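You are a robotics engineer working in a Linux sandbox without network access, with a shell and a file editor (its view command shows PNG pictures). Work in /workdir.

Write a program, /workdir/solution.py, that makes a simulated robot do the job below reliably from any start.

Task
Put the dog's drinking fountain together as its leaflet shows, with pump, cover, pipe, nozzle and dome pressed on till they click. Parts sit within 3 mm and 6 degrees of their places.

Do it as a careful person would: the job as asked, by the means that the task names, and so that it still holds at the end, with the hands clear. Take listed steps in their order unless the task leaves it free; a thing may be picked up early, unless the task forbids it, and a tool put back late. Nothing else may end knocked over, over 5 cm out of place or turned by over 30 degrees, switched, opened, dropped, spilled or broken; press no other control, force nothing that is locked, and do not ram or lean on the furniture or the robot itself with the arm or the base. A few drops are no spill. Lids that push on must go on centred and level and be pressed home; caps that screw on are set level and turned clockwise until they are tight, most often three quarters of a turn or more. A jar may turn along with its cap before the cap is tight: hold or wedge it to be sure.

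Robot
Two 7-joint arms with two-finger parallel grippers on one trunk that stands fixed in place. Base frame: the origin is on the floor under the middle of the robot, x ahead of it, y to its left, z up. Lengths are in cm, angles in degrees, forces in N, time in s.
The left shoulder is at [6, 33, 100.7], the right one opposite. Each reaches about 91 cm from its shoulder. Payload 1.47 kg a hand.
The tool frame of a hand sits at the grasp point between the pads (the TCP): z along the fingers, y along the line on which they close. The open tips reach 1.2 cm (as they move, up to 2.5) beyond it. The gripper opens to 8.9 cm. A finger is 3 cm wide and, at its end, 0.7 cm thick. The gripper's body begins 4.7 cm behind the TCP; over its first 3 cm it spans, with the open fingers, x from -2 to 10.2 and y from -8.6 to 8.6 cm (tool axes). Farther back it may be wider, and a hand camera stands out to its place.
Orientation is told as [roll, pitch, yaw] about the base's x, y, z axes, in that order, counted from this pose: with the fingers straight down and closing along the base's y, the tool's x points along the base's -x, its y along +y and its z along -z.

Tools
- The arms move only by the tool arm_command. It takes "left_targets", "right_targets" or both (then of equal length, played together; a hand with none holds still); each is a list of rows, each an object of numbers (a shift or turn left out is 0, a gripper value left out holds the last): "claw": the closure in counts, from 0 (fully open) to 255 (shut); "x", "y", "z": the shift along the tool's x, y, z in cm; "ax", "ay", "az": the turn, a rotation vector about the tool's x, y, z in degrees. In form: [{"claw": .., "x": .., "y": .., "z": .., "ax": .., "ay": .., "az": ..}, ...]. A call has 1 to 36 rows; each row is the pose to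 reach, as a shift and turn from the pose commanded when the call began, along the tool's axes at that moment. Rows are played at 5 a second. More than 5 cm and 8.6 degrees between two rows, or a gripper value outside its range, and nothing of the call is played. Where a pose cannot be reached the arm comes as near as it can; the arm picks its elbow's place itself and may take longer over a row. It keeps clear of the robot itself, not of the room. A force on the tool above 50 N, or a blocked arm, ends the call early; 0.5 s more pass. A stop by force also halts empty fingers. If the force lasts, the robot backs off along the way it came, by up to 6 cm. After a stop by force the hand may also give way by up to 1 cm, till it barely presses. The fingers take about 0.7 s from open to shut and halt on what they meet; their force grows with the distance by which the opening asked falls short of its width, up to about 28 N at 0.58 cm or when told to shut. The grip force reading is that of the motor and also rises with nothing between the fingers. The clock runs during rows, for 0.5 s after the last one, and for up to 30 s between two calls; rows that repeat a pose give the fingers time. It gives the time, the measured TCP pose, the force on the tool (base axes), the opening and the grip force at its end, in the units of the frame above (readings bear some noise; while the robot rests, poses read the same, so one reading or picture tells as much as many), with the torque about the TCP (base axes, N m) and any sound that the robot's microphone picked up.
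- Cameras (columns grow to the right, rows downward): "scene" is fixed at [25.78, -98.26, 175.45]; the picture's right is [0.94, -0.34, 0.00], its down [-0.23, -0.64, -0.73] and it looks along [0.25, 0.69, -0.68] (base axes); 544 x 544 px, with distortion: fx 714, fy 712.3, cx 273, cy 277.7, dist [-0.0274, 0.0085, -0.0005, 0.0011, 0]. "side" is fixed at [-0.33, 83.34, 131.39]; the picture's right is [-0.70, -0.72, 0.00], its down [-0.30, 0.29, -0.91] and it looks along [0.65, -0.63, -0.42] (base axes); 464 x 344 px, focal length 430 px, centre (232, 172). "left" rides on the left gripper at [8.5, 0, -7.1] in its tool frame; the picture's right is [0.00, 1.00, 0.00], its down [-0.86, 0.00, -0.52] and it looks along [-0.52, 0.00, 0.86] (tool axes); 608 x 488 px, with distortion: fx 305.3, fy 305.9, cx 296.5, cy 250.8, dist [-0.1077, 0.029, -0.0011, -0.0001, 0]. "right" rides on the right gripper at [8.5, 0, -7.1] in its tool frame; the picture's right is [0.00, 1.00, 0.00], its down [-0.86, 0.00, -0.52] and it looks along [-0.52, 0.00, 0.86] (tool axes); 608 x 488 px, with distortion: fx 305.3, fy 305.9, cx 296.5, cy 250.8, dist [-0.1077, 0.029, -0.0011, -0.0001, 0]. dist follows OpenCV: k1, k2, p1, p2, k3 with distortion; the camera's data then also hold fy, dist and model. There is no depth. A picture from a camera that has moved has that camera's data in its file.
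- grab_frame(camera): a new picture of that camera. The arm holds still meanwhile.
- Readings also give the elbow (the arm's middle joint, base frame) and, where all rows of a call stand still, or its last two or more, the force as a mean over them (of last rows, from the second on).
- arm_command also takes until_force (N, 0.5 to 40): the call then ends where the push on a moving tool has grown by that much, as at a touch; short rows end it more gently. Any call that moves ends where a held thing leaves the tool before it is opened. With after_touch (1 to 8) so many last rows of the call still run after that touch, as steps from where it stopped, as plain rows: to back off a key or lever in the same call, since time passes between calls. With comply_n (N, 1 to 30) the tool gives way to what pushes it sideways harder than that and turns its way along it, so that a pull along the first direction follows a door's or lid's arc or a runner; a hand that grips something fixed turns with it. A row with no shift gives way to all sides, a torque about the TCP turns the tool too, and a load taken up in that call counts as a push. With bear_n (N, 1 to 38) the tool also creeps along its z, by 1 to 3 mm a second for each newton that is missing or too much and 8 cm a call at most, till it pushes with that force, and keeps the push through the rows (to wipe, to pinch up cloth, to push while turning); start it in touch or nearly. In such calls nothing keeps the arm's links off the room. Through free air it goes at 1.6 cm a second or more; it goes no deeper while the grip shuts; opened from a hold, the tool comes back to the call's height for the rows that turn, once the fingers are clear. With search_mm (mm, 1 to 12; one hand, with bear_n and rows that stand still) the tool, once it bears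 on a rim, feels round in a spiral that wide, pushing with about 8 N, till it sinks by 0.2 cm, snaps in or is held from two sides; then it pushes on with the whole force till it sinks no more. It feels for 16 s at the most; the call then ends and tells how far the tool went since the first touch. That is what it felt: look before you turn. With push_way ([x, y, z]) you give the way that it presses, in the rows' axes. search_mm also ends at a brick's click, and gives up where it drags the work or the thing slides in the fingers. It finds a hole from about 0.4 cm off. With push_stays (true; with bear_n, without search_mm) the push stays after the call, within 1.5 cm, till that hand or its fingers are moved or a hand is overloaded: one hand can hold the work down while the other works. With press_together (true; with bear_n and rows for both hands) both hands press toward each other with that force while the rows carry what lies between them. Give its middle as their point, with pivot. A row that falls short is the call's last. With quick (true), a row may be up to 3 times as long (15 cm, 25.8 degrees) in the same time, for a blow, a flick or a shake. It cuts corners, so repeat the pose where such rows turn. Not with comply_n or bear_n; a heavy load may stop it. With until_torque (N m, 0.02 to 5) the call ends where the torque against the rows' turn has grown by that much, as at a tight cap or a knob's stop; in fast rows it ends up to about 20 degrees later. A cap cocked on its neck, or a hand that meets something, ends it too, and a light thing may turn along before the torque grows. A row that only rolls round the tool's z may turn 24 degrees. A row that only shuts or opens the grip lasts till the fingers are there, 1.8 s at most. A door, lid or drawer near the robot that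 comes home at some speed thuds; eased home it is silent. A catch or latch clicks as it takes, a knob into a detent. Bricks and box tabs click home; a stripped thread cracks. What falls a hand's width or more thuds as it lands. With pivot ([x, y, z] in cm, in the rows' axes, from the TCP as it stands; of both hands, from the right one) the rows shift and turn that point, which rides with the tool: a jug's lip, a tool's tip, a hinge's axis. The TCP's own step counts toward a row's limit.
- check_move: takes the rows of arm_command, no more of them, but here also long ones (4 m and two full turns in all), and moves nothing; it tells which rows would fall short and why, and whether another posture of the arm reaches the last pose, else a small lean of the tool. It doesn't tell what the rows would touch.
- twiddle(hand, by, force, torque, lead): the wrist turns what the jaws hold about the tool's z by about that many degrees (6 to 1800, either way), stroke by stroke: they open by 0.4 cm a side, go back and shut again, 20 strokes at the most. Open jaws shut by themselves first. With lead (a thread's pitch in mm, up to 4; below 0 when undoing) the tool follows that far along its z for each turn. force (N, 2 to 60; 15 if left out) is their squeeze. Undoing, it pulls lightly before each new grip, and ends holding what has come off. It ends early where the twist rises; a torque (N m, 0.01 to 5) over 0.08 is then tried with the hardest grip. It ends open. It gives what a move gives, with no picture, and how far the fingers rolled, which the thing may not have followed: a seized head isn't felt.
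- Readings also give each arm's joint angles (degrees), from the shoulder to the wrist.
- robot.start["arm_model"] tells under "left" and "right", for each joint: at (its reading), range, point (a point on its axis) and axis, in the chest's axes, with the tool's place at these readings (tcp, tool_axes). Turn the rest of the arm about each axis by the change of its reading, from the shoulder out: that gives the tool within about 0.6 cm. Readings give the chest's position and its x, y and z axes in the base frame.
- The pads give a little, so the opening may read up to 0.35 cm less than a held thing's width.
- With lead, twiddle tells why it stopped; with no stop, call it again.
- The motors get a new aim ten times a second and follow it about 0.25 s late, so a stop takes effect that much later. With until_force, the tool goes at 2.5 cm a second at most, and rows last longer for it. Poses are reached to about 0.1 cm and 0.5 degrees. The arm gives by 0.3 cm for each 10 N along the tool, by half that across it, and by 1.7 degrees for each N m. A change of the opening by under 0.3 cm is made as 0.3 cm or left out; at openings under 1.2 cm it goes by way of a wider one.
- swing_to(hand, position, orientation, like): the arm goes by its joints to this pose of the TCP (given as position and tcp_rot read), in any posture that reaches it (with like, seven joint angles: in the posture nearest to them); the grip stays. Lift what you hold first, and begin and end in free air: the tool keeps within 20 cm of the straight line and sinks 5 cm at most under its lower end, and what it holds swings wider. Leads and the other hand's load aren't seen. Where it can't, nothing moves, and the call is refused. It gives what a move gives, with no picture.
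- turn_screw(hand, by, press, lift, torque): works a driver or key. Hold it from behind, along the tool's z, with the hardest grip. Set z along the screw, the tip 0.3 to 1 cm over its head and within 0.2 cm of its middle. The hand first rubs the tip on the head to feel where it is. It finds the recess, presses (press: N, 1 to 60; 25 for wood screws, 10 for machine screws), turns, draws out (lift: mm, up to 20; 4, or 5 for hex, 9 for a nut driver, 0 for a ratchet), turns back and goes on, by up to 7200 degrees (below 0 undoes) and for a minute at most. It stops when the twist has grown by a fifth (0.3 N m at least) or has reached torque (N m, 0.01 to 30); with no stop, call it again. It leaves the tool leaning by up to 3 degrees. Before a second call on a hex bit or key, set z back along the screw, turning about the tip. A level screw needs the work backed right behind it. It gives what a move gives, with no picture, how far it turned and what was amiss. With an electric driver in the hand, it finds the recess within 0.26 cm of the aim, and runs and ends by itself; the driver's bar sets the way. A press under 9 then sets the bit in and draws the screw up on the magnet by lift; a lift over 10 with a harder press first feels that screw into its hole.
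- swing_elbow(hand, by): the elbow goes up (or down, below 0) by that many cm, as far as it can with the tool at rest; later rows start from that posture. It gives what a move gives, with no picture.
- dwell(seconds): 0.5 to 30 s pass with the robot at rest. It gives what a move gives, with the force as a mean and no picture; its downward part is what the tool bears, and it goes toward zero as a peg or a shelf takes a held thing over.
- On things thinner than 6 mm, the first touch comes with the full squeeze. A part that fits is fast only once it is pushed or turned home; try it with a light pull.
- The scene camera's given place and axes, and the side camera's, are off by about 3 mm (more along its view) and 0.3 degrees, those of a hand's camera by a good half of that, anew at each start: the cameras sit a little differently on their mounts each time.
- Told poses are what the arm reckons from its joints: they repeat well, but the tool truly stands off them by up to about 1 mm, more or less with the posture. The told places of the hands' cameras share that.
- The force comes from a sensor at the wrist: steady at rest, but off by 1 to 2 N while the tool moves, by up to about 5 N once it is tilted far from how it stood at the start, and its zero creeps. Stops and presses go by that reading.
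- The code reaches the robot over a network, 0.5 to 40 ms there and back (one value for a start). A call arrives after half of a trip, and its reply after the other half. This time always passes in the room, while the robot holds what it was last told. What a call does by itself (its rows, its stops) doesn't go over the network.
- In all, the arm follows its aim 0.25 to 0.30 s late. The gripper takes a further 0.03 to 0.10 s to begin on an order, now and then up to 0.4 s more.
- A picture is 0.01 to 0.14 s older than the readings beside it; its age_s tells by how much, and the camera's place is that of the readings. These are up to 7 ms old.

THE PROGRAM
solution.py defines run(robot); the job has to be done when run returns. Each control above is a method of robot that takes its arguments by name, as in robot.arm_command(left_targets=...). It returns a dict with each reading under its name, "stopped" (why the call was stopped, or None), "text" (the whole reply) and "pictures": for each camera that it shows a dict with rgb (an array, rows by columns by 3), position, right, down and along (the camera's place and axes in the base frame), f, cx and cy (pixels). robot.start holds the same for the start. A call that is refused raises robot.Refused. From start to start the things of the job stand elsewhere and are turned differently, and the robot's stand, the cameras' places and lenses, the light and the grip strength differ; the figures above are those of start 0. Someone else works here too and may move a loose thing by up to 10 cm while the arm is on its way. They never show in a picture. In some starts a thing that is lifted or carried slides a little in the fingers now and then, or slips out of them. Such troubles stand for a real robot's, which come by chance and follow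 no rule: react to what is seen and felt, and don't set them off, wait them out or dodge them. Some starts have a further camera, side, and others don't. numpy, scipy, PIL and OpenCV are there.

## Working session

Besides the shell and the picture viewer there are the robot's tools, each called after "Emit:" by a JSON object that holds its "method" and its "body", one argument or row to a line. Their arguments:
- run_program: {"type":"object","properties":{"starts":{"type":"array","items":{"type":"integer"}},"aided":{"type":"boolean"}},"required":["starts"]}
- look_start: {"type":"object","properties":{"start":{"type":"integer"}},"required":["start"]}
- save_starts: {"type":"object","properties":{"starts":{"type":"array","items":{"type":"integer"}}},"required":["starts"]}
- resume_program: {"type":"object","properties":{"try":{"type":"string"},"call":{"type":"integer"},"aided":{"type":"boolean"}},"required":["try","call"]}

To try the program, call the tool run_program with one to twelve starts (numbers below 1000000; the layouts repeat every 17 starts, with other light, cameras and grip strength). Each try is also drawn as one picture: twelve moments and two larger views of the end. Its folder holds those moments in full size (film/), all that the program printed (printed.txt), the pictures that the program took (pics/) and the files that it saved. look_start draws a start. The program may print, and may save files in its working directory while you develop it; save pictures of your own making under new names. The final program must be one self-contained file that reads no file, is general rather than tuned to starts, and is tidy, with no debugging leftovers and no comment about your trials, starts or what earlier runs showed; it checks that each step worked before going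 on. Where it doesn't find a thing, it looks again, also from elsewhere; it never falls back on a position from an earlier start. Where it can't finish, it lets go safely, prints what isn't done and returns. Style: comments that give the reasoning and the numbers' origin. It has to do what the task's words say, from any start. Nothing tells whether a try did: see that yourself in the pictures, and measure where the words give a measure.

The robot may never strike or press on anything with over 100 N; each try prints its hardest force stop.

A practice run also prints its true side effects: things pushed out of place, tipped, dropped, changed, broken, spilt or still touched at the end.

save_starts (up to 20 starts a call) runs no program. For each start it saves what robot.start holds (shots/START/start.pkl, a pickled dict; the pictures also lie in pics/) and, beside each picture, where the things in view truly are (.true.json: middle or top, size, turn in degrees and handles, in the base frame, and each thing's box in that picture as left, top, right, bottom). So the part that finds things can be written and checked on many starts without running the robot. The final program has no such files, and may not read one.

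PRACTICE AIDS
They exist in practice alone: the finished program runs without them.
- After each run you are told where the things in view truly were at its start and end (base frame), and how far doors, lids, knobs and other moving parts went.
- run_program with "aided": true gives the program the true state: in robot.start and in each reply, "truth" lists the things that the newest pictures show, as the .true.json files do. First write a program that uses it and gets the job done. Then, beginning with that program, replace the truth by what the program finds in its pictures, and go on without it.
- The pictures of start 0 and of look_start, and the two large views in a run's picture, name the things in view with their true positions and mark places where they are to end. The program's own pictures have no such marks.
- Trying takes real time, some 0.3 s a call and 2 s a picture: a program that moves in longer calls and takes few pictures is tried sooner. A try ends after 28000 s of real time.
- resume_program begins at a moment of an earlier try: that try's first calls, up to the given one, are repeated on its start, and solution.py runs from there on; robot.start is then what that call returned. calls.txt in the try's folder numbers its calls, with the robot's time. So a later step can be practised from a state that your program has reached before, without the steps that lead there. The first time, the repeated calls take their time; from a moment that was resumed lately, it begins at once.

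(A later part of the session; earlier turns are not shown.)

```bash
cd /workdir; cat src/e_arm.py src/f_plan.py
```

```text
# ---------------------------------------------------------------------------------------------
# One arm with its hand and camera.
# ---------------------------------------------------------------------------------------------

class Trouble(Exception):
    """A step did not go as it should. The work is then looked over, and the step tried again."""


DOWN = turn(X * 180)    # the fingers point down, and the camera is on the side away from the robot
STRAIGHT = 64.9         # from shoulder to wrist with the elbow straight, by the arm's model


def leaning(azimuth, tilt):
    """The hand with its fingers `tilt` off the vertical, pointing toward an azimuth."""
    return turn(Z * azimuth) @ turn(Y * -tilt) @ DOWN


def between(first, last, step):
    """Poses on the straight way, at most `step` cm and 7.5 degrees apart (a row may turn by 8.6)."""
    count = max(1, int(np.ceil(max(gap(first, last) / (step, 7.5)))))
    way, spin = place_of(last) - place_of(first), rotation_of(inverse(first) @ last)
    return [shift(*way * k / count) @ first @ turn(spin * k / count) for k in range(1, count + 1)]


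class Link:
    """The robot, with its latest readings and the count of push fits that have been heard to hold."""

    def __init__(self, robot):
        self.robot, self.readings, self.clicks = robot, dict(robot.start), 0

    def call(self, control, **arguments):
        try:
            reply = getattr(self.robot, control)(**arguments)
        except self.robot.Refused as refusal:
            raise Trouble(f"the robot refused ({refusal})") from None
        self.readings.update(reply)
        heard = str(reply.get("heard"))
        self.clicks += heard.count("snap") - heard.count("pop")
        return reply


class Arm:
    def __init__(self, link, side):
        self.link, self.side = link, side
        self.sign = 1 if side == "left" else -1
        self.shoulder = SHOULDER * (1, self.sign, 1)
        self.home = shift(32, 50 * self.sign, 108) @ leaning(30 * self.sign, 0)
        self.mount, self.table_colour = np.zeros(3), None
        self.load = None        # the part in the fingers, with its pose in the tool frame

    def read(self, name):
        return np.array(self.link.readings[f"{self.side}_{name}"], float)

    @property
    def pose(self):
        roll, pitch, yaw = self.read("tcp_rot")
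        return shift(*self.read("position")) @ turn(Z * yaw) @ turn(Y * pitch) @ turn(X * roll) @ turn(Y * 180)

    @property
    def opening(self):
        return float(self.read("gripper_width"))

    @property
    def pinches(self):
        """Idle fingers read up to 0.4 N, and the foam, the softest part, pushes back with 2 N or more."""
        return self.read("grip_force") > 0.7

    @property
    def holds(self):
        return self.load and self.pinches

    @property
    def is_wound_up(self):
        """The arm picks its own elbow, and after wide moves it can be left with its joints near their stops.

        From an upper arm that leans far back it would go on to that state as soon as it reaches out.
        """
        joints = self.read("joint angles")
        return np.abs(joints[[0, 2, 4]]).max() > 105 or joints[1] < -58

    def picture(self):
        reply = self.link.call("grab_frame", camera=self.side)
        picture = Picture(reply["pictures"][self.side], self.pose, self.opening, self.mount)
        if self.table_colour is not None:
            picture.sort_colours(self.table_colour)
        return picture

    # What the arm can reach. These take one tool pose or an array of them.

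    def wrist(self, poses):
        """By the arm's model the wrist lies 24.7 cm behind the TCP, and from there 7.6 cm toward the shoulder."""
        along = poses[..., :3, 2]
        behind = place_of(poses) - 24.7 * along
        inward = self.shoulder - behind
        return behind + 7.6 * unit(inward - along * (inward * along).sum(-1, keepdims=True))

    def stretch(self, poses):
        return length(self.wrist(poses) - self.shoulder)

    def azimuth(self, poses):
        return bearing(self.wrist(poses) - self.shoulder)

    def twist(self, poses):
        """How far the hand is rolled against the arm: about the last joint's angle, which ends at 175."""
        across, along = poses[..., :3, 0], poses[..., :3, 2]
        return wrap(bearing(across + along * across[..., 2:] / (1.0001 - along[..., 2:])) - self.azimuth(poses))

    def within_reach(self, pose, margin=0.3):
        for _ in range(3):
            pose = shift(*heading(self.azimuth(pose)) * min(0, STRAIGHT - margin - self.stretch(pose))) @ pose
        return pose

    def sweep(self, last):
        """Poses from here to `last` on which the last joint turns the way that avoids its stop."""
        first, joint = self.pose, self.sign * self.read("joint angles")[6]
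        twists = (joint + wrap(self.twist(first) - joint), self.twist(last))
        ends = np.array([[*place_of(pose), *rotation_of(tipping(-Z, pose[:3, 2])), self.azimuth(pose) + twist]
                         for pose, twist in zip((first, last), twists)])
        way = ends[1] - ends[0]
        count = 2 + int(max(length(way[:3]) / 3, np.hypot(length(way[3:6]), way[6]) / 6.5))
        return [shift(*row[:3]) @ turn(row[3:6]) @ turn(Z * row[6]) @ DOWN for row in np.linspace(*ends, count)]

    def can_reach(self, pose, lift):
        """Asks the robot itself, which also knows its joint limits and its own body."""
        way = [self.within_reach(above) for above in self.sweep(raised(pose, lift))[::-4][::-1]]
        return "every row is in reach" in self.link.call("check_move", **self.targets(self.rows(way + [pose])))["text"]

    # Moving.

    def rows(self, poses, origin=None):
        steps = inverse(self.pose if origin is None else origin) @ np.array(poses)
        return [dict(zip(("x", "y", "z", "ax", "ay", "az"), map(float, [*place_of(step), *rotation_of(step)])))
                for step in steps]

    def targets(self, rows):
        return {f"{self.side}_targets": rows}

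    def play(self, rows, **options):
        """Gives why the call was stopped, or None."""
        return self.link.call("arm_command", **self.targets(rows), **options)["stopped"]

    def move(self, *poses, step=4.0, touch=None):
        """Goes through the poses. With `touch` it ends on meeting that force, and then gives False."""
        options = {"until_force": touch} if touch else {}
        for _ in range(3):
            path = [row for ends in zip([self.pose, *poses], poses) for row in between(*ends, step)]
            while path:
                # 22 rows turn by less than half a turn, so that their rotation vectors are unambiguous.
                stopped = self.play(self.rows(path[:22]), **options)
                if not stopped:
                    del path[:22]
                elif "left the tool" in stopped and self.holds:
                    # A soft part can lose touch with a pad for a moment.
                    del path[:1 + np.argmin([gap(self.pose, row).sum() for row in path[:22]])]
                elif touch and "as much as was asked" in stopped:
                    return False
                else:
                    raise Trouble(stopped)
            miss, poses = gap(self.pose, poses[-1]), poses[-1:]
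            if all(miss < (0.8, 3)):
                return True
            if any(miss > (2, 6)):
                break
        raise Trouble("the arm fell short of its aim")

    def lower(self, pose):
        """Comes down on a pose from above, as steeply as the reach allows. False if it met something."""
        lifts = np.arange(0, self.pose[2, 3] - pose[2, 3] + 0.01, 1.5)[:0:-1]
        return self.move(*(self.within_reach(raised(pose, lift)) for lift in lifts), pose, touch=5)

    def sink(self, pose):
        """Feels its way down at 1.5 cm/s, at which the arm's lag adds only a few newtons to a touch."""
        return self.move(pose, step=0.3, touch=3)

    def grip(self, opening):
        """The claw's count runs linearly from 8.93 cm at 0 to shut at 255."""
        self.play([{"claw": float(np.clip((8.93 - opening) / 0.0352, 0, 255))}])

    def bend(self, by):
        """How far beyond a touch the arm has to aim in order to push straight down.

        It is a spring of about 11 N/cm that skids outward by a sixth of what it is bent.
        """
        return -by * (Z + heading(self.azimuth(self.pose)) / 6)

    def relax(self, aim):
        """Takes the aim back to where the hand is, along the line on which the arm is bent."""
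        self.play(self.rows(between(aim, self.pose, 0.5), aim))

    def bear(self, force, lowest, clicks=np.inf, steady=False):
        """Pushes straight down until that force, the height `lowest` or that count of clicks, and eases off.

        The steps yield to sideways force, which would shove the basin or lever a part off.
        A part that can tip gives no such force, so a `steady` hand also keeps to its place.
        """
        start = aim = self.pose
        unloaded, trim = self.read("ft_force"), np.zeros(3)
        for _ in range(25):
            felt, drift = self.read("ft_force") - unloaded, place_of(self.pose) - place_of(start)
            if felt[2] >= force or self.pose[2, 3] <= lowest or self.link.clicks >= clicks:
                break
            bent = place_of(aim) - place_of(self.pose)
            if bent[2] < -2.6:
                # At 3 cm the arm would count as blocked. The robot's own press goes on, up to its 38 N.
                if self.play([{"z": 0}] * 10, bear_n=38, push_way=(unit(bent) @ aim[:3, :3]).tolist()):
                    return
                aim[:3, 3] = place_of(self.pose) + bent * (self.read("ft_force") - unloaded)[2] / felt[2]
                break
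            trim += (0.02 * felt - 0.7 * steady * drift) * (1, 1, 0)
            last, aim = aim, aim @ turn(0.7 * rotation_of(inverse(self.pose) @ start))
            aim[:3, 3] = place_of(start) + trim + drift[2] * Z + self.bend(
                np.clip((force - felt[2]) / 15, 0.12, 0.45) - bent[2])
            if self.play(self.rows([aim], last)):
                return
        self.relax(aim)

    def rock(self, centre):
        """Pushes down with about 14 N while it wobbles three times round a point, by 3 degrees."""
        leans = [0 * Z] * 2 + [3 * heading(angle) for angle in range(0, 1080, 45)] + [0 * Z] * 3
        way = [shift(*centre + self.bend(1.3)) @ turn(lean) @ shift(*-centre) @ self.pose for lean in leans]
        if not self.play(self.rows(way)):
            self.relax(way[-1])

    def unwind(self):
        """Takes the usual posture, elbow up and wrist ahead, without moving the hand in the end."""
        self.link.call("swing_to", hand=self.side, position=self.read("position").tolist(),
                       orientation=self.read("tcp_rot").tolist(), like=[-30, 10, 0, 120, 0, 70, 0])


# ---------------------------------------------------------------------------------------------
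# Planning: which arm takes a part, how, and whether it is set down on the way.
# All approaches are vertical, so a hand that is clear of the height map has a clear way there.
# ---------------------------------------------------------------------------------------------

PICK_GAP, RELEASE_GAP = 1.5, 1.1    # how much wider than a part the fingers are as they come and as they go
LIFT = 5.0                          # the straight way up from the table: enough to draw the pipe off its peg
TURNS = np.array([turn(Z * angle) for angle in range(0, 360, 15)])
# The underside of the wrist, a ball of 6 cm, with 1 cm to spare.
WRIST = np.array([(x, y, -np.sqrt(49 - x * x - y * y)) for x, y, _ in lattice(6, 2, X, Y) if x * x + y * y < 49])


def pad_outline(tool, opening):
    """Points round the pad, brought into the plane midway between the fingers."""
    x, z = PAD.solids[0].outline.walk(0.05)[0].T
    return carry(tool, np.c_[x, 0 * x, z + tip_of(opening)])


def lowered_to(height, tool, opening):
    return raised(tool, height - pad_outline(tool, opening)[:, 2].min())


def hold_of(pad, lines, bottom, top):
    """The pads touch along upright lines; the length of the shortest."""
    spans = [np.clip(pad[np.abs(pad[:, 0] - x) < 0.04, 2], bottom, top) for x in lines]
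    return min(np.ptp(span) if len(span) else 0 for span in spans)


def wall_grasps(kind):
    """Across a round wall, at any angle to the axis that the part's ways of resting call for."""
    (_, bottom, top), width = kind.wall, width_of(kind)
    tilts = [10, 19, 27, 33, 40, 50, 60] + [75, 90] * bool(kind.leans)
    for tilt, ahead, depth in product([0, *tilts, *np.negative(tilts)], (0, 0.25, 0.5, 0.9), (0.75, 1.15, 1.6, 2.2, 3)):
        tool = shift(ahead * np.sign(tilt), 0, 0) @ leaning(0, tilt) @ shift(0, 0, -tip_of(width))
        tool = lowered_to(top - depth, tool, width)
        # The part may turn out to stand 0.3 cm off, either way.
        hold = hold_of(pad_outline(tool, width), (-0.3, 0.3), bottom, top)
        if hold > 0.45 and (tilt or not ahead):
            # From 55 degrees on the camera sees the pipe end on, and could not tell how it leans.
            yield tool, width, 0.6 / hold + (kind is PIPE and tilt > 55)
            if kind.leans and not kind.reversible and abs(tilt) in (40, 50, 60):
                # The same from its other end, in case it has landed on its head.
                yield shift(0, 0, bottom + top) @ turn(Y * 180) @ tool, width, 0.6 / hold


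def filter_grasps():
    top, width = 1.7, width_of(FILTER)      # its full height, with the rounded edge
    for side, azimuth in product((1, -1), (0, 180)):
        # Square on. A pad over the notch would wedge in it, so the pads lie beside it, and their
        # inner corners have to be on the filter, or its arc is squeezed out from under them.
        for tilt, depth in product((0, 8, 13, 20, 35), (0.7, 0.95, 1.12, 1.45)):
            tool = lowered_to(top - depth, leaning(azimuth, tilt), width)
            pad = pad_outline(tool, width)
            corners = carry(tool, np.array([[x, 0, tip_of(width) - PAD_CORNER] for x in (-1.05, 1.05)]))
            if corners[np.argmin(side * corners[:, 0]), 2] < top - 0.13:
                inner = (side * pad[pad[:, 2] < top, 0]).min()
                yield shift(side * (1.55 - inner), 0.3 + width / 2, 0) @ tool, width, 0.5 / depth + tilt / 60
        # Aslant, from the arc to a corner of the notch: to fetch one that lies far off and broadside on.
        for slant, tilt in product((30, 45), (25, 35, 45)):
            corner = carry(turn(Z * -side * slant), np.array([-side * 1.57, 0.3, 0]))
            tool = lowered_to(0.25, leaning(azimuth, tilt), 5.4 - corner[1])
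            pad = pad_outline(tool, 5.4 - corner[1])
            aside = -corner[0] - side * (side * pad[pad[:, 2] < top, 0]).max()
            if hold_of(pad + aside * X, (0, corner[0]), 0, top) > 0.6:
                yield turn(Z * side * slant) @ shift(aside, (5.4 + corner[1]) / 2, 0) @ tool, 5.4 - corner[1], 2.0


@cache
def grasps(kind):
    """Tool poses in a part's own frame; for each the width held, and a cost that grows as the hold gets shorter."""
    return tuple(np.array(column) for column in zip(*(wall_grasps(kind) if kind.wall else filter_grasps())))


@cache
def hand_skin(width, spread):
    """Points all over a hand that is to close on `width`, and the height each has to keep over what lies below.

    The pads are there twice, opened and all but closed; the third array marks the latter.
    """
    pieces = [(*piece, spread, False) for piece in hand_bodies(width + spread) + [(FLANGE, np.eye(4))]]
    pieces += [(*pad, 0.3, True) for pad in hand_bodies(width + 0.3)[:2] if spread]
    rows = []
    for body, pose, wider, closed in pieces:
        if body is PAD:
            # The tips swing forward as the fingers close.
            cloud, spacing = carry(raised(pose, tip_of(width) - tip_of(width + wider)), body.corners), 0.3
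        else:
            cloud, spacing = carry(pose, np.r_[body.corners, body.skin]), 2.0 if body is FLANGE else 1.2
        thinned = cloud[np.unique(np.round(cloud / spacing), axis=0, return_index=True)[1]]
        rows += [(point, 0.2 if body is PAD else 0.6, int(closed)) for point in thinned]
    return tuple(np.array(column) for column in zip(*rows))


class Room:
    """What a hand has to keep clear of. It may come close to the fountain's parts; other things cost extra.

    The part that is to be `taken` is only in the way while the fingers are open.
    """
    BERTHS = ((0.6, 0.8), (1.2, 0.4), (2.0, 0.2))   # a sideways distance, and the cost of going nearer

    def __init__(self, scene, taken=(), without=()):
        others = scene.heights([t for t in scene.stack[:1] + scene.loose if t not in [*taken, *without]], with_foreign=True)
        around = np.maximum(np.maximum(others, scene.heights(scene.stack[1:])), scene.level)
        self.heights = np.maximum(around, scene.heights(taken))
        self.layers = np.dstack([self.heights, around])
        self.berths = [(widened(others, distance), cost) for distance, cost in self.BERTHS]

    def shortfall(self, tools, fingers, tight=False):
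        """How much higher the hand would have to be; if `tight`, without the map's spare cell round each thing."""
        skin, margins, closed = hand_skin(*fingers)
        points, layers = carry(tools, skin), -widened(-self.layers, CELL) if tight else self.layers
        return (layers[(*cells(points), closed)] + margins - points[..., 2]).max(-1)

    def cost(self, tools, fingers, slack):
        cost = np.where(self.shortfall(tools, fingers) <= slack, 0, np.inf)
        points = carry(tools[cost == 0], hand_skin(*fingers)[0][::2])
        below = cells(points)
        cost[cost == 0] = sum(extra * (heights[below] > points[..., 2]).any(1) for heights, extra in self.berths)
        return cost

    def wrist_cost(self, wrists):
        points = wrists[..., None, :] + WRIST
        return np.where((self.heights[cells(points)] < points[..., 2]).all(-1), 0, np.inf)


@dataclass
class Site:
    """The poses in which a part is or may be put, and how the hand has to come and go there."""
    room: Room
    poses: np.ndarray
    fingers: tuple          # the width that they close on, and how much wider they open
    lift: float = LIFT      # the height of the vertical approach
    slack: float = 0.0      # how much higher the hand may stop
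    is_seat: bool = False


class Planner:
    DETOUR = 1.0    # the cost of setting a part down on the way
    EASY = 2.2      # a direct way that costs less is taken without looking for others

    def __init__(self, arms, scene):
        self.arms, self.scene = arms, scene
        self.failed = []    # arms with tool poses that they could not reach
        self.tried = []     # the grasps that have been tried on the present part; another is preferred

    def effort(self, arm, tools, lift, reserve):
        """An upright hand near the middle of its range sees best and reaches most truly.

        With a `reserve` of 1 the limits leave room for what only shows once the part is in the hand;
        below 0 they eat into the margins, as a last resort.
        """
        tilt = np.degrees(np.arccos(np.clip(-tools[..., 2, 2], -1, 1)))
        twist, stretch, above = np.abs(arm.twist(tools)), arm.stretch(tools), arm.stretch(raised(tools, lift))
        cost = (tilt / 50 + np.maximum(tilt - 35, 0) / 25 + twist / 400 + np.maximum(twist - 135, 0) / 50
                + np.maximum(np.maximum(stretch, above) - 61.5, 0) / 5 + np.maximum(32 - stretch, 0) / 10
                + np.maximum(-tools[..., 2, 0], 0))     # the camera hangs under the hand
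        possible = ((tilt < 68 - 6 * reserve) & (twist < 168 - 6 * reserve) & (stretch > 22)
                    & (np.maximum(stretch + 0.5, above) < STRAIGHT - 0.2 - 0.7 * reserve))
        for pose in (pose for other, pose in self.failed if other is arm):
            possible &= (length(place_of(tools) - place_of(pose)) > 3) | (
                np.abs(tools[..., :3, :3] - pose[:3, :3]).max((-1, -2)) > 0.22)
        return np.where(possible, cost, np.inf)

    def ways(self, site, tools, reserve=1):
        """For each arm and grasp, the least cost of working at a site, and the part's pose for it."""
        hands = site.poses[:, None] @ tools
        costs = np.array([self.effort(arm, hands, site.lift, reserve) + site.room.wrist_cost(arm.wrist(hands))
                          for arm in self.arms])
        for k in range(len(hands)):
            possible = np.isfinite(costs[:, k]).any(0)
            costs[:, k, possible] += site.room.cost(hands[k, possible], site.fingers, site.slack + 0.3 * (1 - reserve))
        return costs.min(1), site.poses[costs.argmin(1)]

    def site_of(self, thing):
        kind, pose = thing.kind, thing.pose
        if is_lying(thing):
            # Rolled so that in one of the turns the fingers close level.
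            pose = shift(*place_of(pose)) @ turn(Z * bearing(thing.axis)) @ turn(Y * lean_of(thing))
        poses = pose @ (TURNS if kind.wall else TURNS[:1])
        if kind.reversible and is_lying(thing):
            poses = np.r_[poses, poses @ shift(0, 0, kind.body.height) @ turn(Y * 180)]
        return Site(Room(self.scene, [thing]), poses, (width_of(kind), PICK_GAP))

    def seat(self, kind):
        stack = self.scene.stack
        poses = raised(stack[0].pose, kind.seat) @ TURNS
        if kind is FILTER and stack[-1].kind is HOLDER:
            poses = raised(stack[-1].pose, FILTER.seat - HOLDER.seat) @ TURNS[::12]
        elif kind is FILTER:
            poses = stack[-1].pose @ TURNS[12:13]
        lift = max(thing.kind.seat + thing.kind.body.height for thing in stack) + 1.2 - kind.seat
        return Site(Room(self.scene), poses, (width_of(kind), RELEASE_GAP), lift, kind.drop, True)

    def stops(self, kind, lying, without=()):
        """For each of up to six free spots, at best such as both arms reach easily: its sites, upright first."""
        scene, room = self.scene, Room(self.scene, without=without)
        free = room_in(scene.top() & (room.heights <= scene.level + 0.01))
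        farther = np.max([apart(GRID, arm.shoulder) for arm in self.arms], 0)
        merit = np.where(free > kind.body.reach + 2, np.minimum(free, kind.body.reach + 6) - 0.15 * farther, -np.inf)
        # The heading of a filter, or of a part on its side, decides how it can be taken up again.
        groups = [TURNS @ resting(kind, 0)] if kind.wall else list(TURNS[:, None] @ resting(kind, 0))
        groups += [turned @ resting(kind, 90) @ TURNS[::12] for turned in TURNS[::2] if lying and kind.leans]
        for _ in range(6):
            if np.isinf(merit.max()):
                return
            spot = GRID[np.unravel_index(merit.argmax(), merit.shape)]
            merit[apart(GRID, spot) < 9] = -np.inf
            yield [Site(room, shift(*spot, scene.level) @ poses, (width_of(kind), PICK_GAP)) for poses in groups]

    def route(self, thing):
        """The first leg of the cheapest way to the seat, if any: arm, thing's pose, grasp, its width, and where to."""
        tools, widths, holds = grasps(thing.kind)
        holds = holds + sum(0.6 * (np.abs(tools - grasp).max((1, 2)) < 0.3) for grasp in self.tried)
        seat = self.seat(thing.kind)
        (here, poses), there = self.ways(self.site_of(thing), tools), self.ways(seat, tools)[0]
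        if np.isinf(here.min()):
            here, poses = self.ways(self.site_of(thing), tools, reserve=-0.8)
        options = [(here + holds + there, seat)]
        if options[0][0].min() > self.EASY:
            for sites in self.stops(thing.kind, lean_of(thing) > 25, without=[thing]):
                stays = [self.ways(site, tools)[0] for site in sites]
                onwards = [self.DETOUR + (stay + holds + there).min() for stay in stays]
                for site, stay, onward in zip(sites, stays, onwards):
                    by_upright = self.DETOUR + (stay + holds + stays[0]).min() + onwards[0]
                    options.append((here + holds + stay + min(onward, by_upright), site))
        costs, site = min(options, key=lambda option: option[0].min())
        arm, grasp = np.unravel_index(costs.argmin(), costs.shape)
        if np.isinf(costs.min()):
            return None
        return self.arms[arm], poses[arm, grasp], tools[grasp], widths[grasp], site

    def placing(self, arm, held, sites):
        """The best of the sites for a part that is held in this way, and the part's pose there."""
        index = self.arms.index(arm)
        options = [(costs[index, 0], site, poses[index, 0]) for site in sites
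                   for costs, poses in [self.ways(site, inverse(held)[None], reserve=0)]]
        cost, site, pose = min(options, key=lambda option: option[0], default=(np.inf, None, None))
        if np.isinf(cost):
            raise Trouble("there is no way to put it down as it is held")
        return site, pose

    def pressing(self, point, opening, preferred):
        """An arm and a tool pose with the lowest corners of the fingertips on a point of the fountain."""
        tools = [leaning(0, tilt) for tilt in (0, 8, 16, 24, 32)]
        pads = [pad_outline(tool, opening) for tool in tools]
        tools = np.array([shift(*-pad[pad[:, 2] < pad[:, 2].min() + 0.01].mean(0)) @ tool for tool, pad in zip(tools, pads)])
        # The tips are meant to touch, so their margin is given up.
        site = Site(Room(self.scene), shift(*point) @ TURNS, (opening, 0), lift=3, slack=0.35)
        costs, poses = self.ways(site, tools)
        costs += [[0 if arm is preferred else 0.35] for arm in self.arms]
        if np.isinf(costs.min()):
            raise Trouble("there is no way to press it home")
        arm, index = np.unravel_index(costs.argmin(), costs.shape)
        return self.arms[arm], poses[arm, index] @ tools[index]
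```

```bash
cd /workdir; cat src/g_job.py; cat tmp/z_dev.py
```

```text
# ---------------------------------------------------------------------------------------------
# The job.
# ---------------------------------------------------------------------------------------------

USUAL_LEVEL = 74.0      # a table's usual height: a first guess, until the fingertips have felt it
# Large and coloured things are sought first; what they account for can't be mistaken for a small one.
SOUGHT = (BASIN, HOLDER, PLATE, STAND, FILTER, FILTER, TOWER, PIPE, FOAM, DOME, COVER, NOZZLE, PUMP, IMPELLER)
# What is tried in turn if a part sticks: shifts, and a lean about the pads' axis, which the camera sees worst.
# The chamfers catch a part from about 0.15 cm off, and a snug one wedges at a lean of 2 degrees.
HOPS = [(0 * X, lean) for lean in (0, 3, -3)] + [
    (radius * heading(angle), 0) for radius, count in ((0.22, 4), (0.42, 8)) for angle in np.arange(count) * 360 / count]
ATTEMPTS = 10


class Job:
    def __init__(self, robot):
        self.link = Link(robot)
        self.arms = [Arm(self.link, side) for side in ("left", "right")]
        self.arm = self.arms[0]     # the one at work; the other is parked
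        self.scene = Scene(USUAL_LEVEL)
        self.planner = Planner(self.arms, self.scene)

    # Getting about.

    def use(self, arm):
        """Parks the other arm. An empty arm that is wound up is also unwound, at home where there is room for it."""
        for each in sorted(self.arms, key=lambda each: each is arm):
            unwind = each.is_wound_up and not each.load
            if (unwind or each is not arm) and gap(each.pose, each.home)[0] > 2:
                self.travel(each, each.home)
            if unwind:
                with suppress(Trouble):
                    each.unwind()
        self.arm = arm or self.arm

    def travel(self, arm, goal, opening=None):
        """Takes a hand to above a pose, keeping 3 cm beside and 1.5 cm over all that stands on the way.

        An empty hand also stays above the tallest part, in case that has been moved. A full one only stays
        above the basin's rim, so that a part that slips has not far to fall.
        """
        scene = self.scene
        floor = scene.level + (BASIN.body.height if arm.load else STAND_TOP + PIPE.body.height)
        heights = widened(np.maximum(scene.heights(scene.stack + scene.loose, with_foreign=True), floor), 3) + 1.5
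        skin = [hand_skin(round(width), 0)[0] for width in (arm.opening, opening or 0)]
        skin = np.concatenate(skin + [carry(load.pose, load.kind.body.corners) for load in [arm.load] if load])
        way = np.array(arm.sweep(goal))
        for _ in range(2):
            points = np.concatenate([carry(way, skin), arm.wrist(way)[:, None] + WRIST], 1)
            needed = way[:, 2, 3] + np.maximum((heights[cells(points)] - points[..., 2]).max(1), 0)
            needed = ndimage.maximum_filter1d(needed, 3)
            way[:, 2, 3] = np.minimum(np.maximum.accumulate(needed), np.maximum.accumulate(needed[::-1])[::-1])
            way = np.array([arm.within_reach(pose) for pose in way])
        if opening is not None and abs(opening - arm.opening) > 0.3:
            arm.move(way[0])
            arm.grip(opening)
        arm.move(*way)

    def reachable(self, arm, tool, lift):
        self.use(arm)
        if arm.can_reach(tool, lift):
            return True
        self.planner.failed.append((arm, tool))
        return False

    # Looking.

    def look(self):
        """A picture from where the hand is, by which the hold on the part in it is brought up to date."""
        arm = self.arm
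        picture = arm.picture()
        if arm.load:
            arm.load = hold_in(picture, arm.load)
            if arm.load.score < FAIR / 2:
                raise Trouble("it is not in the fingers as it was taken")
            picture.add_to_hand(arm.load.kind.body, picture.tool @ arm.load.pose)
        return picture

    def view(self, x, y, height):
        """A picture from above a place. The camera looks a little ahead, past the open fingers."""
        self.use(self.arms[int(y < 0)])
        eye = shift(x, y, self.scene.level + height) @ leaning(0, 39)
        self.travel(self.arm, self.arm.within_reach(eye @ shift(*-CAMERA_PLACE), margin=5), WIDEST)
        return self.look()

    def survey(self):
        """From 42 cm up, three pictures a side show all of the table that the arms reach, twice over."""
        scene, pictures = self.scene, []
        for arm in self.arms:
            own = [self.view(54, arm.sign * y, 42) for y in (52, 30, 8)]
            arm.mount = np.median([mount_error(picture) for picture in own], 0)
            arm.table_colour = table_colour(own, scene.level)
            for picture in own:
                picture.eye += picture.tool[:3, :3] @ arm.mount
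                picture.sort_colours(arm.table_colour)
            pictures += own
        scene.map_table(pictures)
        for kind in SOUGHT:
            scene.search(kind, pictures, thorough=False)
        self.take_stock()
        if not scene.stack:
            raise Trouble("the basin is nowhere to be seen")
        # Each arm reckons its height wrongly by up to 0.1 cm, so both feel for the table.
        spot = place_of(next(self.planner.stops(PUMP, lying=False))[0].poses[0])
        scene.level += np.mean([self.feel(arm, spot, opening=0, span=2.0, force=3) for arm in self.arms[::-1]])
        for thing in scene.stack + scene.loose:
            thing.pose = scene.rested(thing)

    def missing(self):
        kinds = list(SOUGHT)
        for thing in self.scene.stack + self.scene.loose:
            kinds.remove(thing.kind)
        return kinds

    def take_stock(self):
        """Looks for all that is missing from closer by: where there is a lead, and else all over the table."""
        scene, visited = self.scene, []
        all_over = [(x, y) for y in (50, 30, 10, -10, -30, -50) for x in (54, 72)]
        while self.missing():
            spots = [lead for kind in self.missing() for lead in scene.leads.get(kind, [])] + all_over
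            spots = [spot for spot in spots if all(apart(spot, other) > 4 for other in visited)]
            if not spots:
                break
            visited.append(spots[0])
            with suppress(Trouble):
                picture = self.view(np.clip(spots[0][0] - 5, 44, 74), spots[0][1], 24)
                scene.map_table([picture])
                for kind in self.missing():
                    scene.search(kind, [picture])
        scene.leads.clear()
        if self.missing():
            # With nothing better anywhere, what was doubted gets another chance.
            scene.doubted.clear()

    def review(self, target=None):
        """Makes sure, before the hand goes down, that all in its sight is still where it was."""
        scene, picture = self.scene, self.look()
        gone = scene.sift(picture, target) + [basin for basin in scene.stack[:1] if scene.shows_gap(basin, picture)]
        if gone:
            raise Trouble(f"the {gone[0].kind.name} is no longer where it was")

    def look_round(self, place):
        """After a trouble: finds the fountain again, and sees what has moved round it and round a place."""
        scene = self.scene
        for spot in (scene.stack[0].middle, place):
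            picture = self.view(np.clip(spot[0] - 6, 44, 74), spot[1], 34)
            if spot is not place:
                scene.locate_stack([picture])
            scene.sift(picture)

    # Handling.

    def pick(self, thing):
        """Takes a part up, and gives the site that it is to go to."""
        kind, planner = thing.kind, self.planner
        for _ in range(8):
            route = planner.route(thing)
            if not route or self.reachable(route[0], route[1] @ route[2], LIFT):
                break
            route = None
        if not route:
            # It may have been seen wrongly, so it is sought anew.
            self.scene.doubt(thing)
            raise Trouble("there is no way to bring it to its place")
        arm, pose, grasp, width, onward = route
        planner.tried.append(grasp)
        self.travel(arm, pose @ grasp, WIDEST)
        # It is looked at from above, and again with the fingertips just over it.
        for stage in ("above", "close"):
            self.review(thing)
            site = planner.site_of(thing)
            pose = nearest(site.poses, pose)
            tool = pose @ grasp
            if angle_between(tool[:3, 2], arm.pose[:3, 2]) > 8 or site.room.shortfall(tool, site.fingers) > 0.65:
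                raise Trouble("it has to be taken in another way")
            if stage == "above":
                arm.grip(sum(site.fingers))
                top = carry(thing.pose, kind.body.corners)[:, 2].max()
                tool = lowered_to(top + 1, tool, sum(site.fingers))
            if not arm.lower(tool):
                raise Trouble("the hand met something on its way down")
        arm.grip(width - kind.squeeze)
        if not (arm.pinches and -0.7 - kind.give < arm.opening - width < 0.4):
            self.scene.doubt(thing)
            arm.grip(sum(site.fingers))
            raise Trouble("the fingers did not close on it as they should")
        self.scene.lose(thing)
        shown = thing.pose if kind.repeat and not is_lying(thing) else pose
        arm.load = Thing(kind, inverse(raised(tool, arm.pose[2, 3] - tool[2, 3])) @ shown)
        arm.move(raised(arm.pose, LIFT), step=1.5)
        return onward

    def place_for(self, sites):
        """The best site and pose for the part in the hand that the arm agrees to."""
        arm = self.arm
        for _ in range(8):
            site, pose = self.planner.placing(arm, arm.load.pose, sites)
            if self.reachable(arm, pose @ inverse(arm.load.pose), site.lift):
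                return site, pose
        raise Trouble("the arm does not reach its place")

    def release(self):
        arm = self.arm
        arm.grip(width_of(arm.load.kind) + RELEASE_GAP)
        arm.load = None
        arm.move(arm.within_reach(raised(arm.pose, 4)), step=1.5)

    def set_down(self, sites):
        """Puts the part in the hand on the table."""
        arm = self.arm
        _, pose = self.place_for(sites)
        self.travel(arm, pose @ inverse(arm.load.pose))
        self.review()
        tool = pose @ inverse(arm.load.pose)
        if not arm.lower(raised(tool, 0.8)):
            raise Trouble("something is in the way on the table")
        arm.sink(raised(tool, -0.5))
        self.scene.loose.insert(0, Thing(arm.load.kind, pose))
        self.release()

    def fit(self):
        """Puts the part in the hand on the fountain."""
        arm, scene, kind = self.arm, self.scene, self.arm.load.kind
        site, pose = self.place_for([self.planner.seat(kind)])
        tool = raised(pose @ inverse(arm.load.pose), site.lift)
        # The part hides its seat from the camera, so the first look is from beside it.
        self.travel(arm, shift(*-heading(bearing(tool[:3, 0])) * (kind.body.radius + 2)) @ tool)
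        pictures = []
        for lift in (site.lift, kind.entry + 1.2):
            pictures.append(self.look())
            if not scene.locate_stack(pictures):
                raise Trouble("the fountain is not to be seen")
            site = self.planner.seat(kind)
            pose = nearest(site.poses, pose)
            tool = pose @ inverse(arm.load.pose)
            stops = [max(0, site.room.shortfall(tool, site.fingers, tight)) for tight in (False, True)]
            stop = next((stop for stop in stops if stop <= kind.drop + 0.4), None)
            if stop is None:
                raise Trouble("as it is held now, the hand has no room")
            if lift == site.lift:
                self.travel(arm, raised(tool, lift))
                if not arm.lower(raised(tool, kind.entry + 1.2)):
                    raise Trouble("it met something above its place")
        try:
            if kind is FOAM:
                # While it is squeezed it is too oval to pass. Let go on the pump, it springs round and slides down.
                arm.sink(raised(tool, kind.entry))
                arm.grip(width_of(kind) + 0.15)
            elif not any(self.insert(shift(*hop) @ pose @ turn(arm.load.pose[1, :3] * lean), stop) for hop, lean in HOPS):
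                raise Trouble("it does not go in")
            if kind is FILTER:
                # If its far end lands on the holder's divider, it swings in the fingers with no force to be felt.
                self.look()
                if 6 < angle_between((arm.pose @ arm.load.pose)[:3, 2], Z) < 174:
                    raise Trouble("it has caught on the holder")
        except Trouble:
            # What leaves the fingers right over its seat may well drop into it. The press will tell.
            if arm.holds:
                raise
        scene.stack.append(Thing(kind, pose))
        self.release()

    def insert(self, pose, stop):
        """Feels the part in the hand down to `stop` above a pose. False if it sticks at the start of its guide."""
        arm, kind, clicks = self.arm, self.arm.load.kind, self.link.clicks
        tool = pose @ inverse(arm.load.pose)
        arm.move(raised(tool, kind.entry + 0.5))
        if not arm.sink(raised(tool, stop - 0.1)):
            arm.bear(13 if kind is NOZZLE else 6, tool[2, 3] + stop, clicks + 1)
        if kind is NOZZLE and self.link.clicks == clicks:
            # Its short bore wedges on the pipe, and forced from there it would end up aslant.
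            arm.rock(carry(arm.pose @ arm.load.pose, kind.entry / 2 * Z))
        if not arm.holds:
            raise Trouble("it has left the fingers")
        if self.link.clicks > clicks or arm.pose[2, 3] - tool[2, 3] < max(stop + 0.25, kind.entry - 0.5, 0.7 * kind.entry):
            return True
        arm.move(raised(arm.pose, 0.4))
        return False

    def feel(self, preferred, point, opening, span, force, clicks=np.inf):
        """Sets the fingertips on a point and presses; gives how much higher than thought it is."""
        for _ in range(8):
            arm, tool = self.planner.pressing(point, opening, preferred)
            if self.reachable(arm, tool, 3):
                break
        self.travel(arm, raised(tool, span), opening)
        if arm.lower(raised(tool, span)) and not arm.sink(raised(tool, -span)):
            arm.bear(force, tool[2, 3] - span, clicks, steady=True)
        height = arm.pose[2, 3] - tool[2, 3]
        arm.move(raised(arm.pose, 1.5))
        return height

    def unclicked(self):
        return sum(thing.kind.clicks for thing in self.scene.stack) - self.link.clicks

    def press(self):
        """Presses the part that was put on last home. A push fit proves that by its click, another by its height."""
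        thing = self.scene.stack[-1]
        kind = thing.kind
        opening, point = kind.face
        for _ in range(3):
            if kind.clicks and self.unclicked() <= 0:
                return
            # The push fits all lie in one line, so a press on the last also fastens any that has sprung loose.
            # The robot itself stops at 50 N.
            force, clicks = (44, self.link.clicks + self.unclicked()) if kind.clicks else (5, np.inf)
            height = self.feel(self.arm, carry(thing.pose, point), opening, kind.entry / 2 + 0.3, force, clicks)
            if height < -0.35 - kind.give or height < 0.3 and not kind.clicks:
                break
        if kind.clicks and self.unclicked() <= 0 or -0.35 - kind.give <= height < 0.3:
            return
        self.scene.lose(thing)
        if height > 0:
            self.scene.loose.insert(0, Thing(kind, raised(thing.pose, height), perched=True))
        raise Trouble(f"its top is {height:+.1f} cm off")

    def empty_hand(self):
        arm = self.arm
        if not arm.holds:
            arm.load = None
        if arm.load:
            self.set_down([site for sites in self.planner.stops(arm.load.kind, lying=True) for site in sites])

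    def assemble(self, step):
        """One step of the leaflet, tried until it is done."""
        kind, scene, troubled = ORDER[step], self.scene, None
        self.planner.tried.clear()
        for _ in range(ATTEMPTS):
            try:
                self.empty_hand()
                if troubled is not None:
                    with suppress(Trouble):
                        self.look_round(troubled)
                while len(scene.stack) < step + 2:
                    self.take_stock()
                    if not scene.of_kind(kind):
                        raise Trouble("it is nowhere to be seen")
                    site = self.pick(scene.of_kind(kind)[0])
                    self.fit() if site.is_seat else self.set_down([site])
                return self.press()
            except Trouble as trouble:
                print(f"The {kind.name}: {trouble}.")
                troubled = place_of(self.arm.pose)
                scene.leads.setdefault(kind, []).insert(0, troubled)
        raise Trouble(f"the {kind.name} could not be fitted")

    def leave(self):
        """Sets down what is still in the hand, if need be right where it is, and takes the hands away from the work."""
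        for last_resort in (False, False, True):
            try:
                if last_resort and self.arm.holds:
                    self.arm.sink(lowered_to(self.scene.level, self.arm.pose, self.arm.opening))
                    self.release()
                self.empty_hand()
                return self.use(None)
            except Trouble as trouble:
                print(f"In leaving: {trouble}.")


def run(robot):
    job = Job(robot)
    try:
        job.survey()
        for step in range(len(ORDER)):
            job.assemble(step)
        if job.unclicked() > 0:
            raise Trouble("all parts are in place, but not every push fit has been heard to click")
        print("The fountain is put together.")
    except Trouble as trouble:
        print(f"Not done: {trouble}.")
    job.leave()


# ---- dev hooks
import pickle, time, traceback, builtins
LOG=open('log.txt','w')
def print(*a):
    builtins.print(*a,file=LOG,flush=True)
    if str(a[0]).startswith(('The ','Not ','Trace','{')): builtins.print(*a)
np.set_printoptions(precision=2, suppress=True, linewidth=200)
NAME={'fountain basin':BASIN,'peg stand':STAND,'pump':PUMP,'impeller':IMPELLER,'pump cover':COVER,'foam sleeve':FOAM,'riser pipe':PIPE,'slotted tower':TOWER,'filter holder':HOLDER,'charcoal filter':FILTER,'steel drinking plate':PLATE,'nozzle':NOZZLE,'splash dome':DOME}
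DEV=dict(n=0,log=[],job=None,truth=[])
def err(th):
    c=[t for t in DEV['truth'] if NAME.get(t['name']) is th.kind]
    if not c: return '?'
    m=th.middle if th.kind is not STAND else carry(th.pose,np.array([0,0,1.9]))
    t=min(c,key=lambda t:length(np.array(t['centre'])-m)); ax=turn(Z*t['yaw'])@turn(Y*t['tilt'])
    return f"e{m-t['centre']} a{angle_between(ax[:3,2],th.axis):.1f}"+(f" y{wrap(bearing(th.pose[:3,0])-t['yaw'],180):.1f}" if th.kind.repeat>=180 else '')
def show(p): return f"{place_of(p)} tilt{angle_between(p[:3,2],-Z):.0f} az{bearing(p[:3,0]):.0f}"
def hook(owner,name,after):
    f=owner[name] if isinstance(owner,dict) else getattr(owner,name)
    def g(*a,**k):
        t0=time.process_time(); r=f(*a,**k); s=after(r,*a,**k); dt=time.process_time()-t0
        if s: print(s+(f' cpu{dt:.0f}' if dt>2 else ''))
        return r
    owner.__setitem__(name,g) if isinstance(owner,dict) else setattr(owner,name,g)
def _pic(r,arm):
    DEV['n']+=1; DEV['truth']=arm.link.readings.get('truth') or []; j=DEV['job']; pk=lambda ts:[(t.kind.name,t.pose.copy()) for t in ts]
    DEV['log'].append(dict(n=DEV['n'],side=arm.side,tool=arm.pose,w=arm.opening,mount=arm.mount,tab=arm.table_colour,level=j.scene.level,stack=pk(j.scene.stack),loose=pk(j.scene.loose),load=pk([arm.load] if arm.load else []),truth=DEV['truth']))
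    DEV['tool']=arm.pose
    return f" pic{DEV['n']} {arm.side} t{arm.link.readings['t']:.0f} {show(arm.pose)} w{arm.opening}"
hook(Arm,'picture',_pic)
def _play(r,arm,rows,**k):
    o=arm.link.readings; h=o.pop('heard',None)
    if h or (r and 'as much as' not in r): return f"  !! t{o['t']:.0f} {arm.side} heard={h} stopped={r} {show(arm.pose)} w{arm.opening}"
hook(Arm,'play',_play)
_bear=Arm.bear
def _b(s,*a,**k):
    DEV['b0']=s.pose; DEV['f0']=s.read('ft_force'); DEV['bent']=np.zeros(3)
    try: return _bear(s,*a,**k)
    finally: DEV['b0']=None
Arm.bear=_b
def _n(r,arm,rows,**k):
    if DEV.get('b0') is not None:
        DEV['bent']=DEV['bent']+DEV['b0'][:3,:3]@[rows[-1].get(c,0) for c in 'xyz']
        return f"     nudge d{place_of(arm.pose)-place_of(DEV['b0'])} r{gap(arm.pose,DEV['b0'])[1]:.1f} F{(arm.read('ft_force')-DEV['f0']).round(1)} c{DEV['bent']}"+(f" {k.get('bear_n')}" if k else '')
hook(Arm,'play',_n)
hook(Arm,'sink',lambda r,arm,p:f"   sink free={r} off{place_of(arm.pose)-place_of(p)}")
hook(Arm,'lower',lambda r,arm,p:f"   lower free={r} off{place_of(arm.pose)-place_of(p)} q{arm.read('joint angles').round()}")
hook(Arm,'grip',lambda r,arm,w:f"   grip {w:.1f} -> {arm.opening} {arm.read('grip_force')}N F{arm.read('ft_force')}" if arm.read('grip_force')>0.45 and arm.opening>.5 else None)
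hook(Arm,'can_reach',lambda r,arm,p,l:None if r else f"  !! cannot reach {arm.side} {show(p)}")
hook(Scene,'search',lambda r,sc,k,p,**o:f"  search {k.name}: "+(f"{r.score:.2f} {r.middle} lean{lean_of(r):.0f} {err(r)}" if r else 'none'))
hook(Scene,'confirm',lambda r,sc,t,p:f"  confirm {t.kind.name} {r} {t.score:.2f} {t.middle} lean{lean_of(t):.0f} {err(t)}")
hook(Arm,'unwind',lambda r,arm:f"  UNWIND {arm.side} {arm.read('joint angles').round()}")
hook(Arm,'rock',lambda r,arm,c:f"  ROCKED z{arm.pose[2,3]:.2f} clicks {arm.link.clicks}")
hook(Scene,'locate_stack',lambda r,sc,p:f"  stack {r} {sc.stack[0].score:.2f} {sc.stack[0].middle} {err(sc.stack[0])} top {err(sc.stack[-1])}")
hook(globals(),'hold_in',lambda r,p,l:f"  hold {r.score:.2f} d{place_of(r.pose)-place_of(l.pose)} r{rotation_of(r.pose@inverse(l.pose))} {err(Thing(r.kind,p.tool@r.pose))}")
hook(Planner,'route',lambda r,pl,t:r and f"ROUTE {t.kind.name} {r[0].side} {show(r[1]@r[2])} -> {'seat' if r[4].is_seat else place_of(r[4].poses[0])}")
hook(Job,'feel',lambda r,j,*a,**k:f"  FEEL {r:.2f} clicks={j.link.clicks} t{j.link.readings['t']:.0f}")
_move=Arm.move
def _m(s,*p,**k):
    q=s.read('joint angles'); p0=s.pose
    try: return _move(s,*p,**k)
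    except Trouble:
        print('  !! MOVE',s.side,len(p),'from',show(p0),q,'to',show(p[-1]),'at',show(s.pose),s.read('joint angles'),' | '.join(l for l in s.link.readings['text'].split('\n') if not l.startswith(('left_','right_','chest','truth')))[:600]); raise
Arm.move=_m
_init=Job.__init__
def _i(s,r): _init(s,r); DEV['job']=s
Job.__init__=_i
_run=run
class Timed:
    def __init__(s,r): s.r=r; s.start=r.start; s.Refused=r.Refused; s.T={}
    def __getattr__(s,n):
        def f(**k):
            t0=time.time(); o=getattr(s.r,n)(**k); s.T[n]=round(s.T.get(n,0)+time.time()-t0,1); return o
        return f
ATTEMPTS=4
def run(robot):
    t0=time.time(); robot=Timed(robot)
    try: _run(robot)
    except Exception: print(traceback.format_exc())
    print(robot.T,'real',round(time.time()-t0),'cpu',round(time.process_time()),'mounts',[a.mount for a in DEV['job'].arms],'level',DEV['job'].scene.level)
    pickle.dump(DEV['log'],open('log.pkl','wb'))

hook(Job,'insert',lambda r,j,p,s:f"  INSERT {r} h{j.arm.pose[2,3]-(p@inverse(j.arm.load.pose))[2,3]:.2f}")

def report(job,tag):
    job.arm.picture(); T=DEV['truth']; b=[t for t in T if t['name']=='fountain basin']; o=''
    for th in job.scene.stack[1:]:
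        c=[t for t in T if NAME.get(t['name']) is th.kind]
        if c and b:
            t=min(c,key=lambda t:length(np.array(t['centre'])-th.middle)); want=th.middle-job.scene.stack[0].middle+b[0]['centre']; d=np.array(t['centre'])-want; a=min(t['tilt'],180-t['tilt'])
            if np.abs(d).max()>0.15 or a>1 or th.kind in (NOZZLE,DOME): o+=f" {th.kind.name.split()[-1]}{d.round(1)}/{a}"
    print(f"The {tag}:{o} clicks {job.link.clicks}")
_press=Job.press
def _p(s):
    _press(s)
    if s.scene.stack[-1].kind in (NOZZLE,DOME): report(s,'check')
Job.press=_p
```

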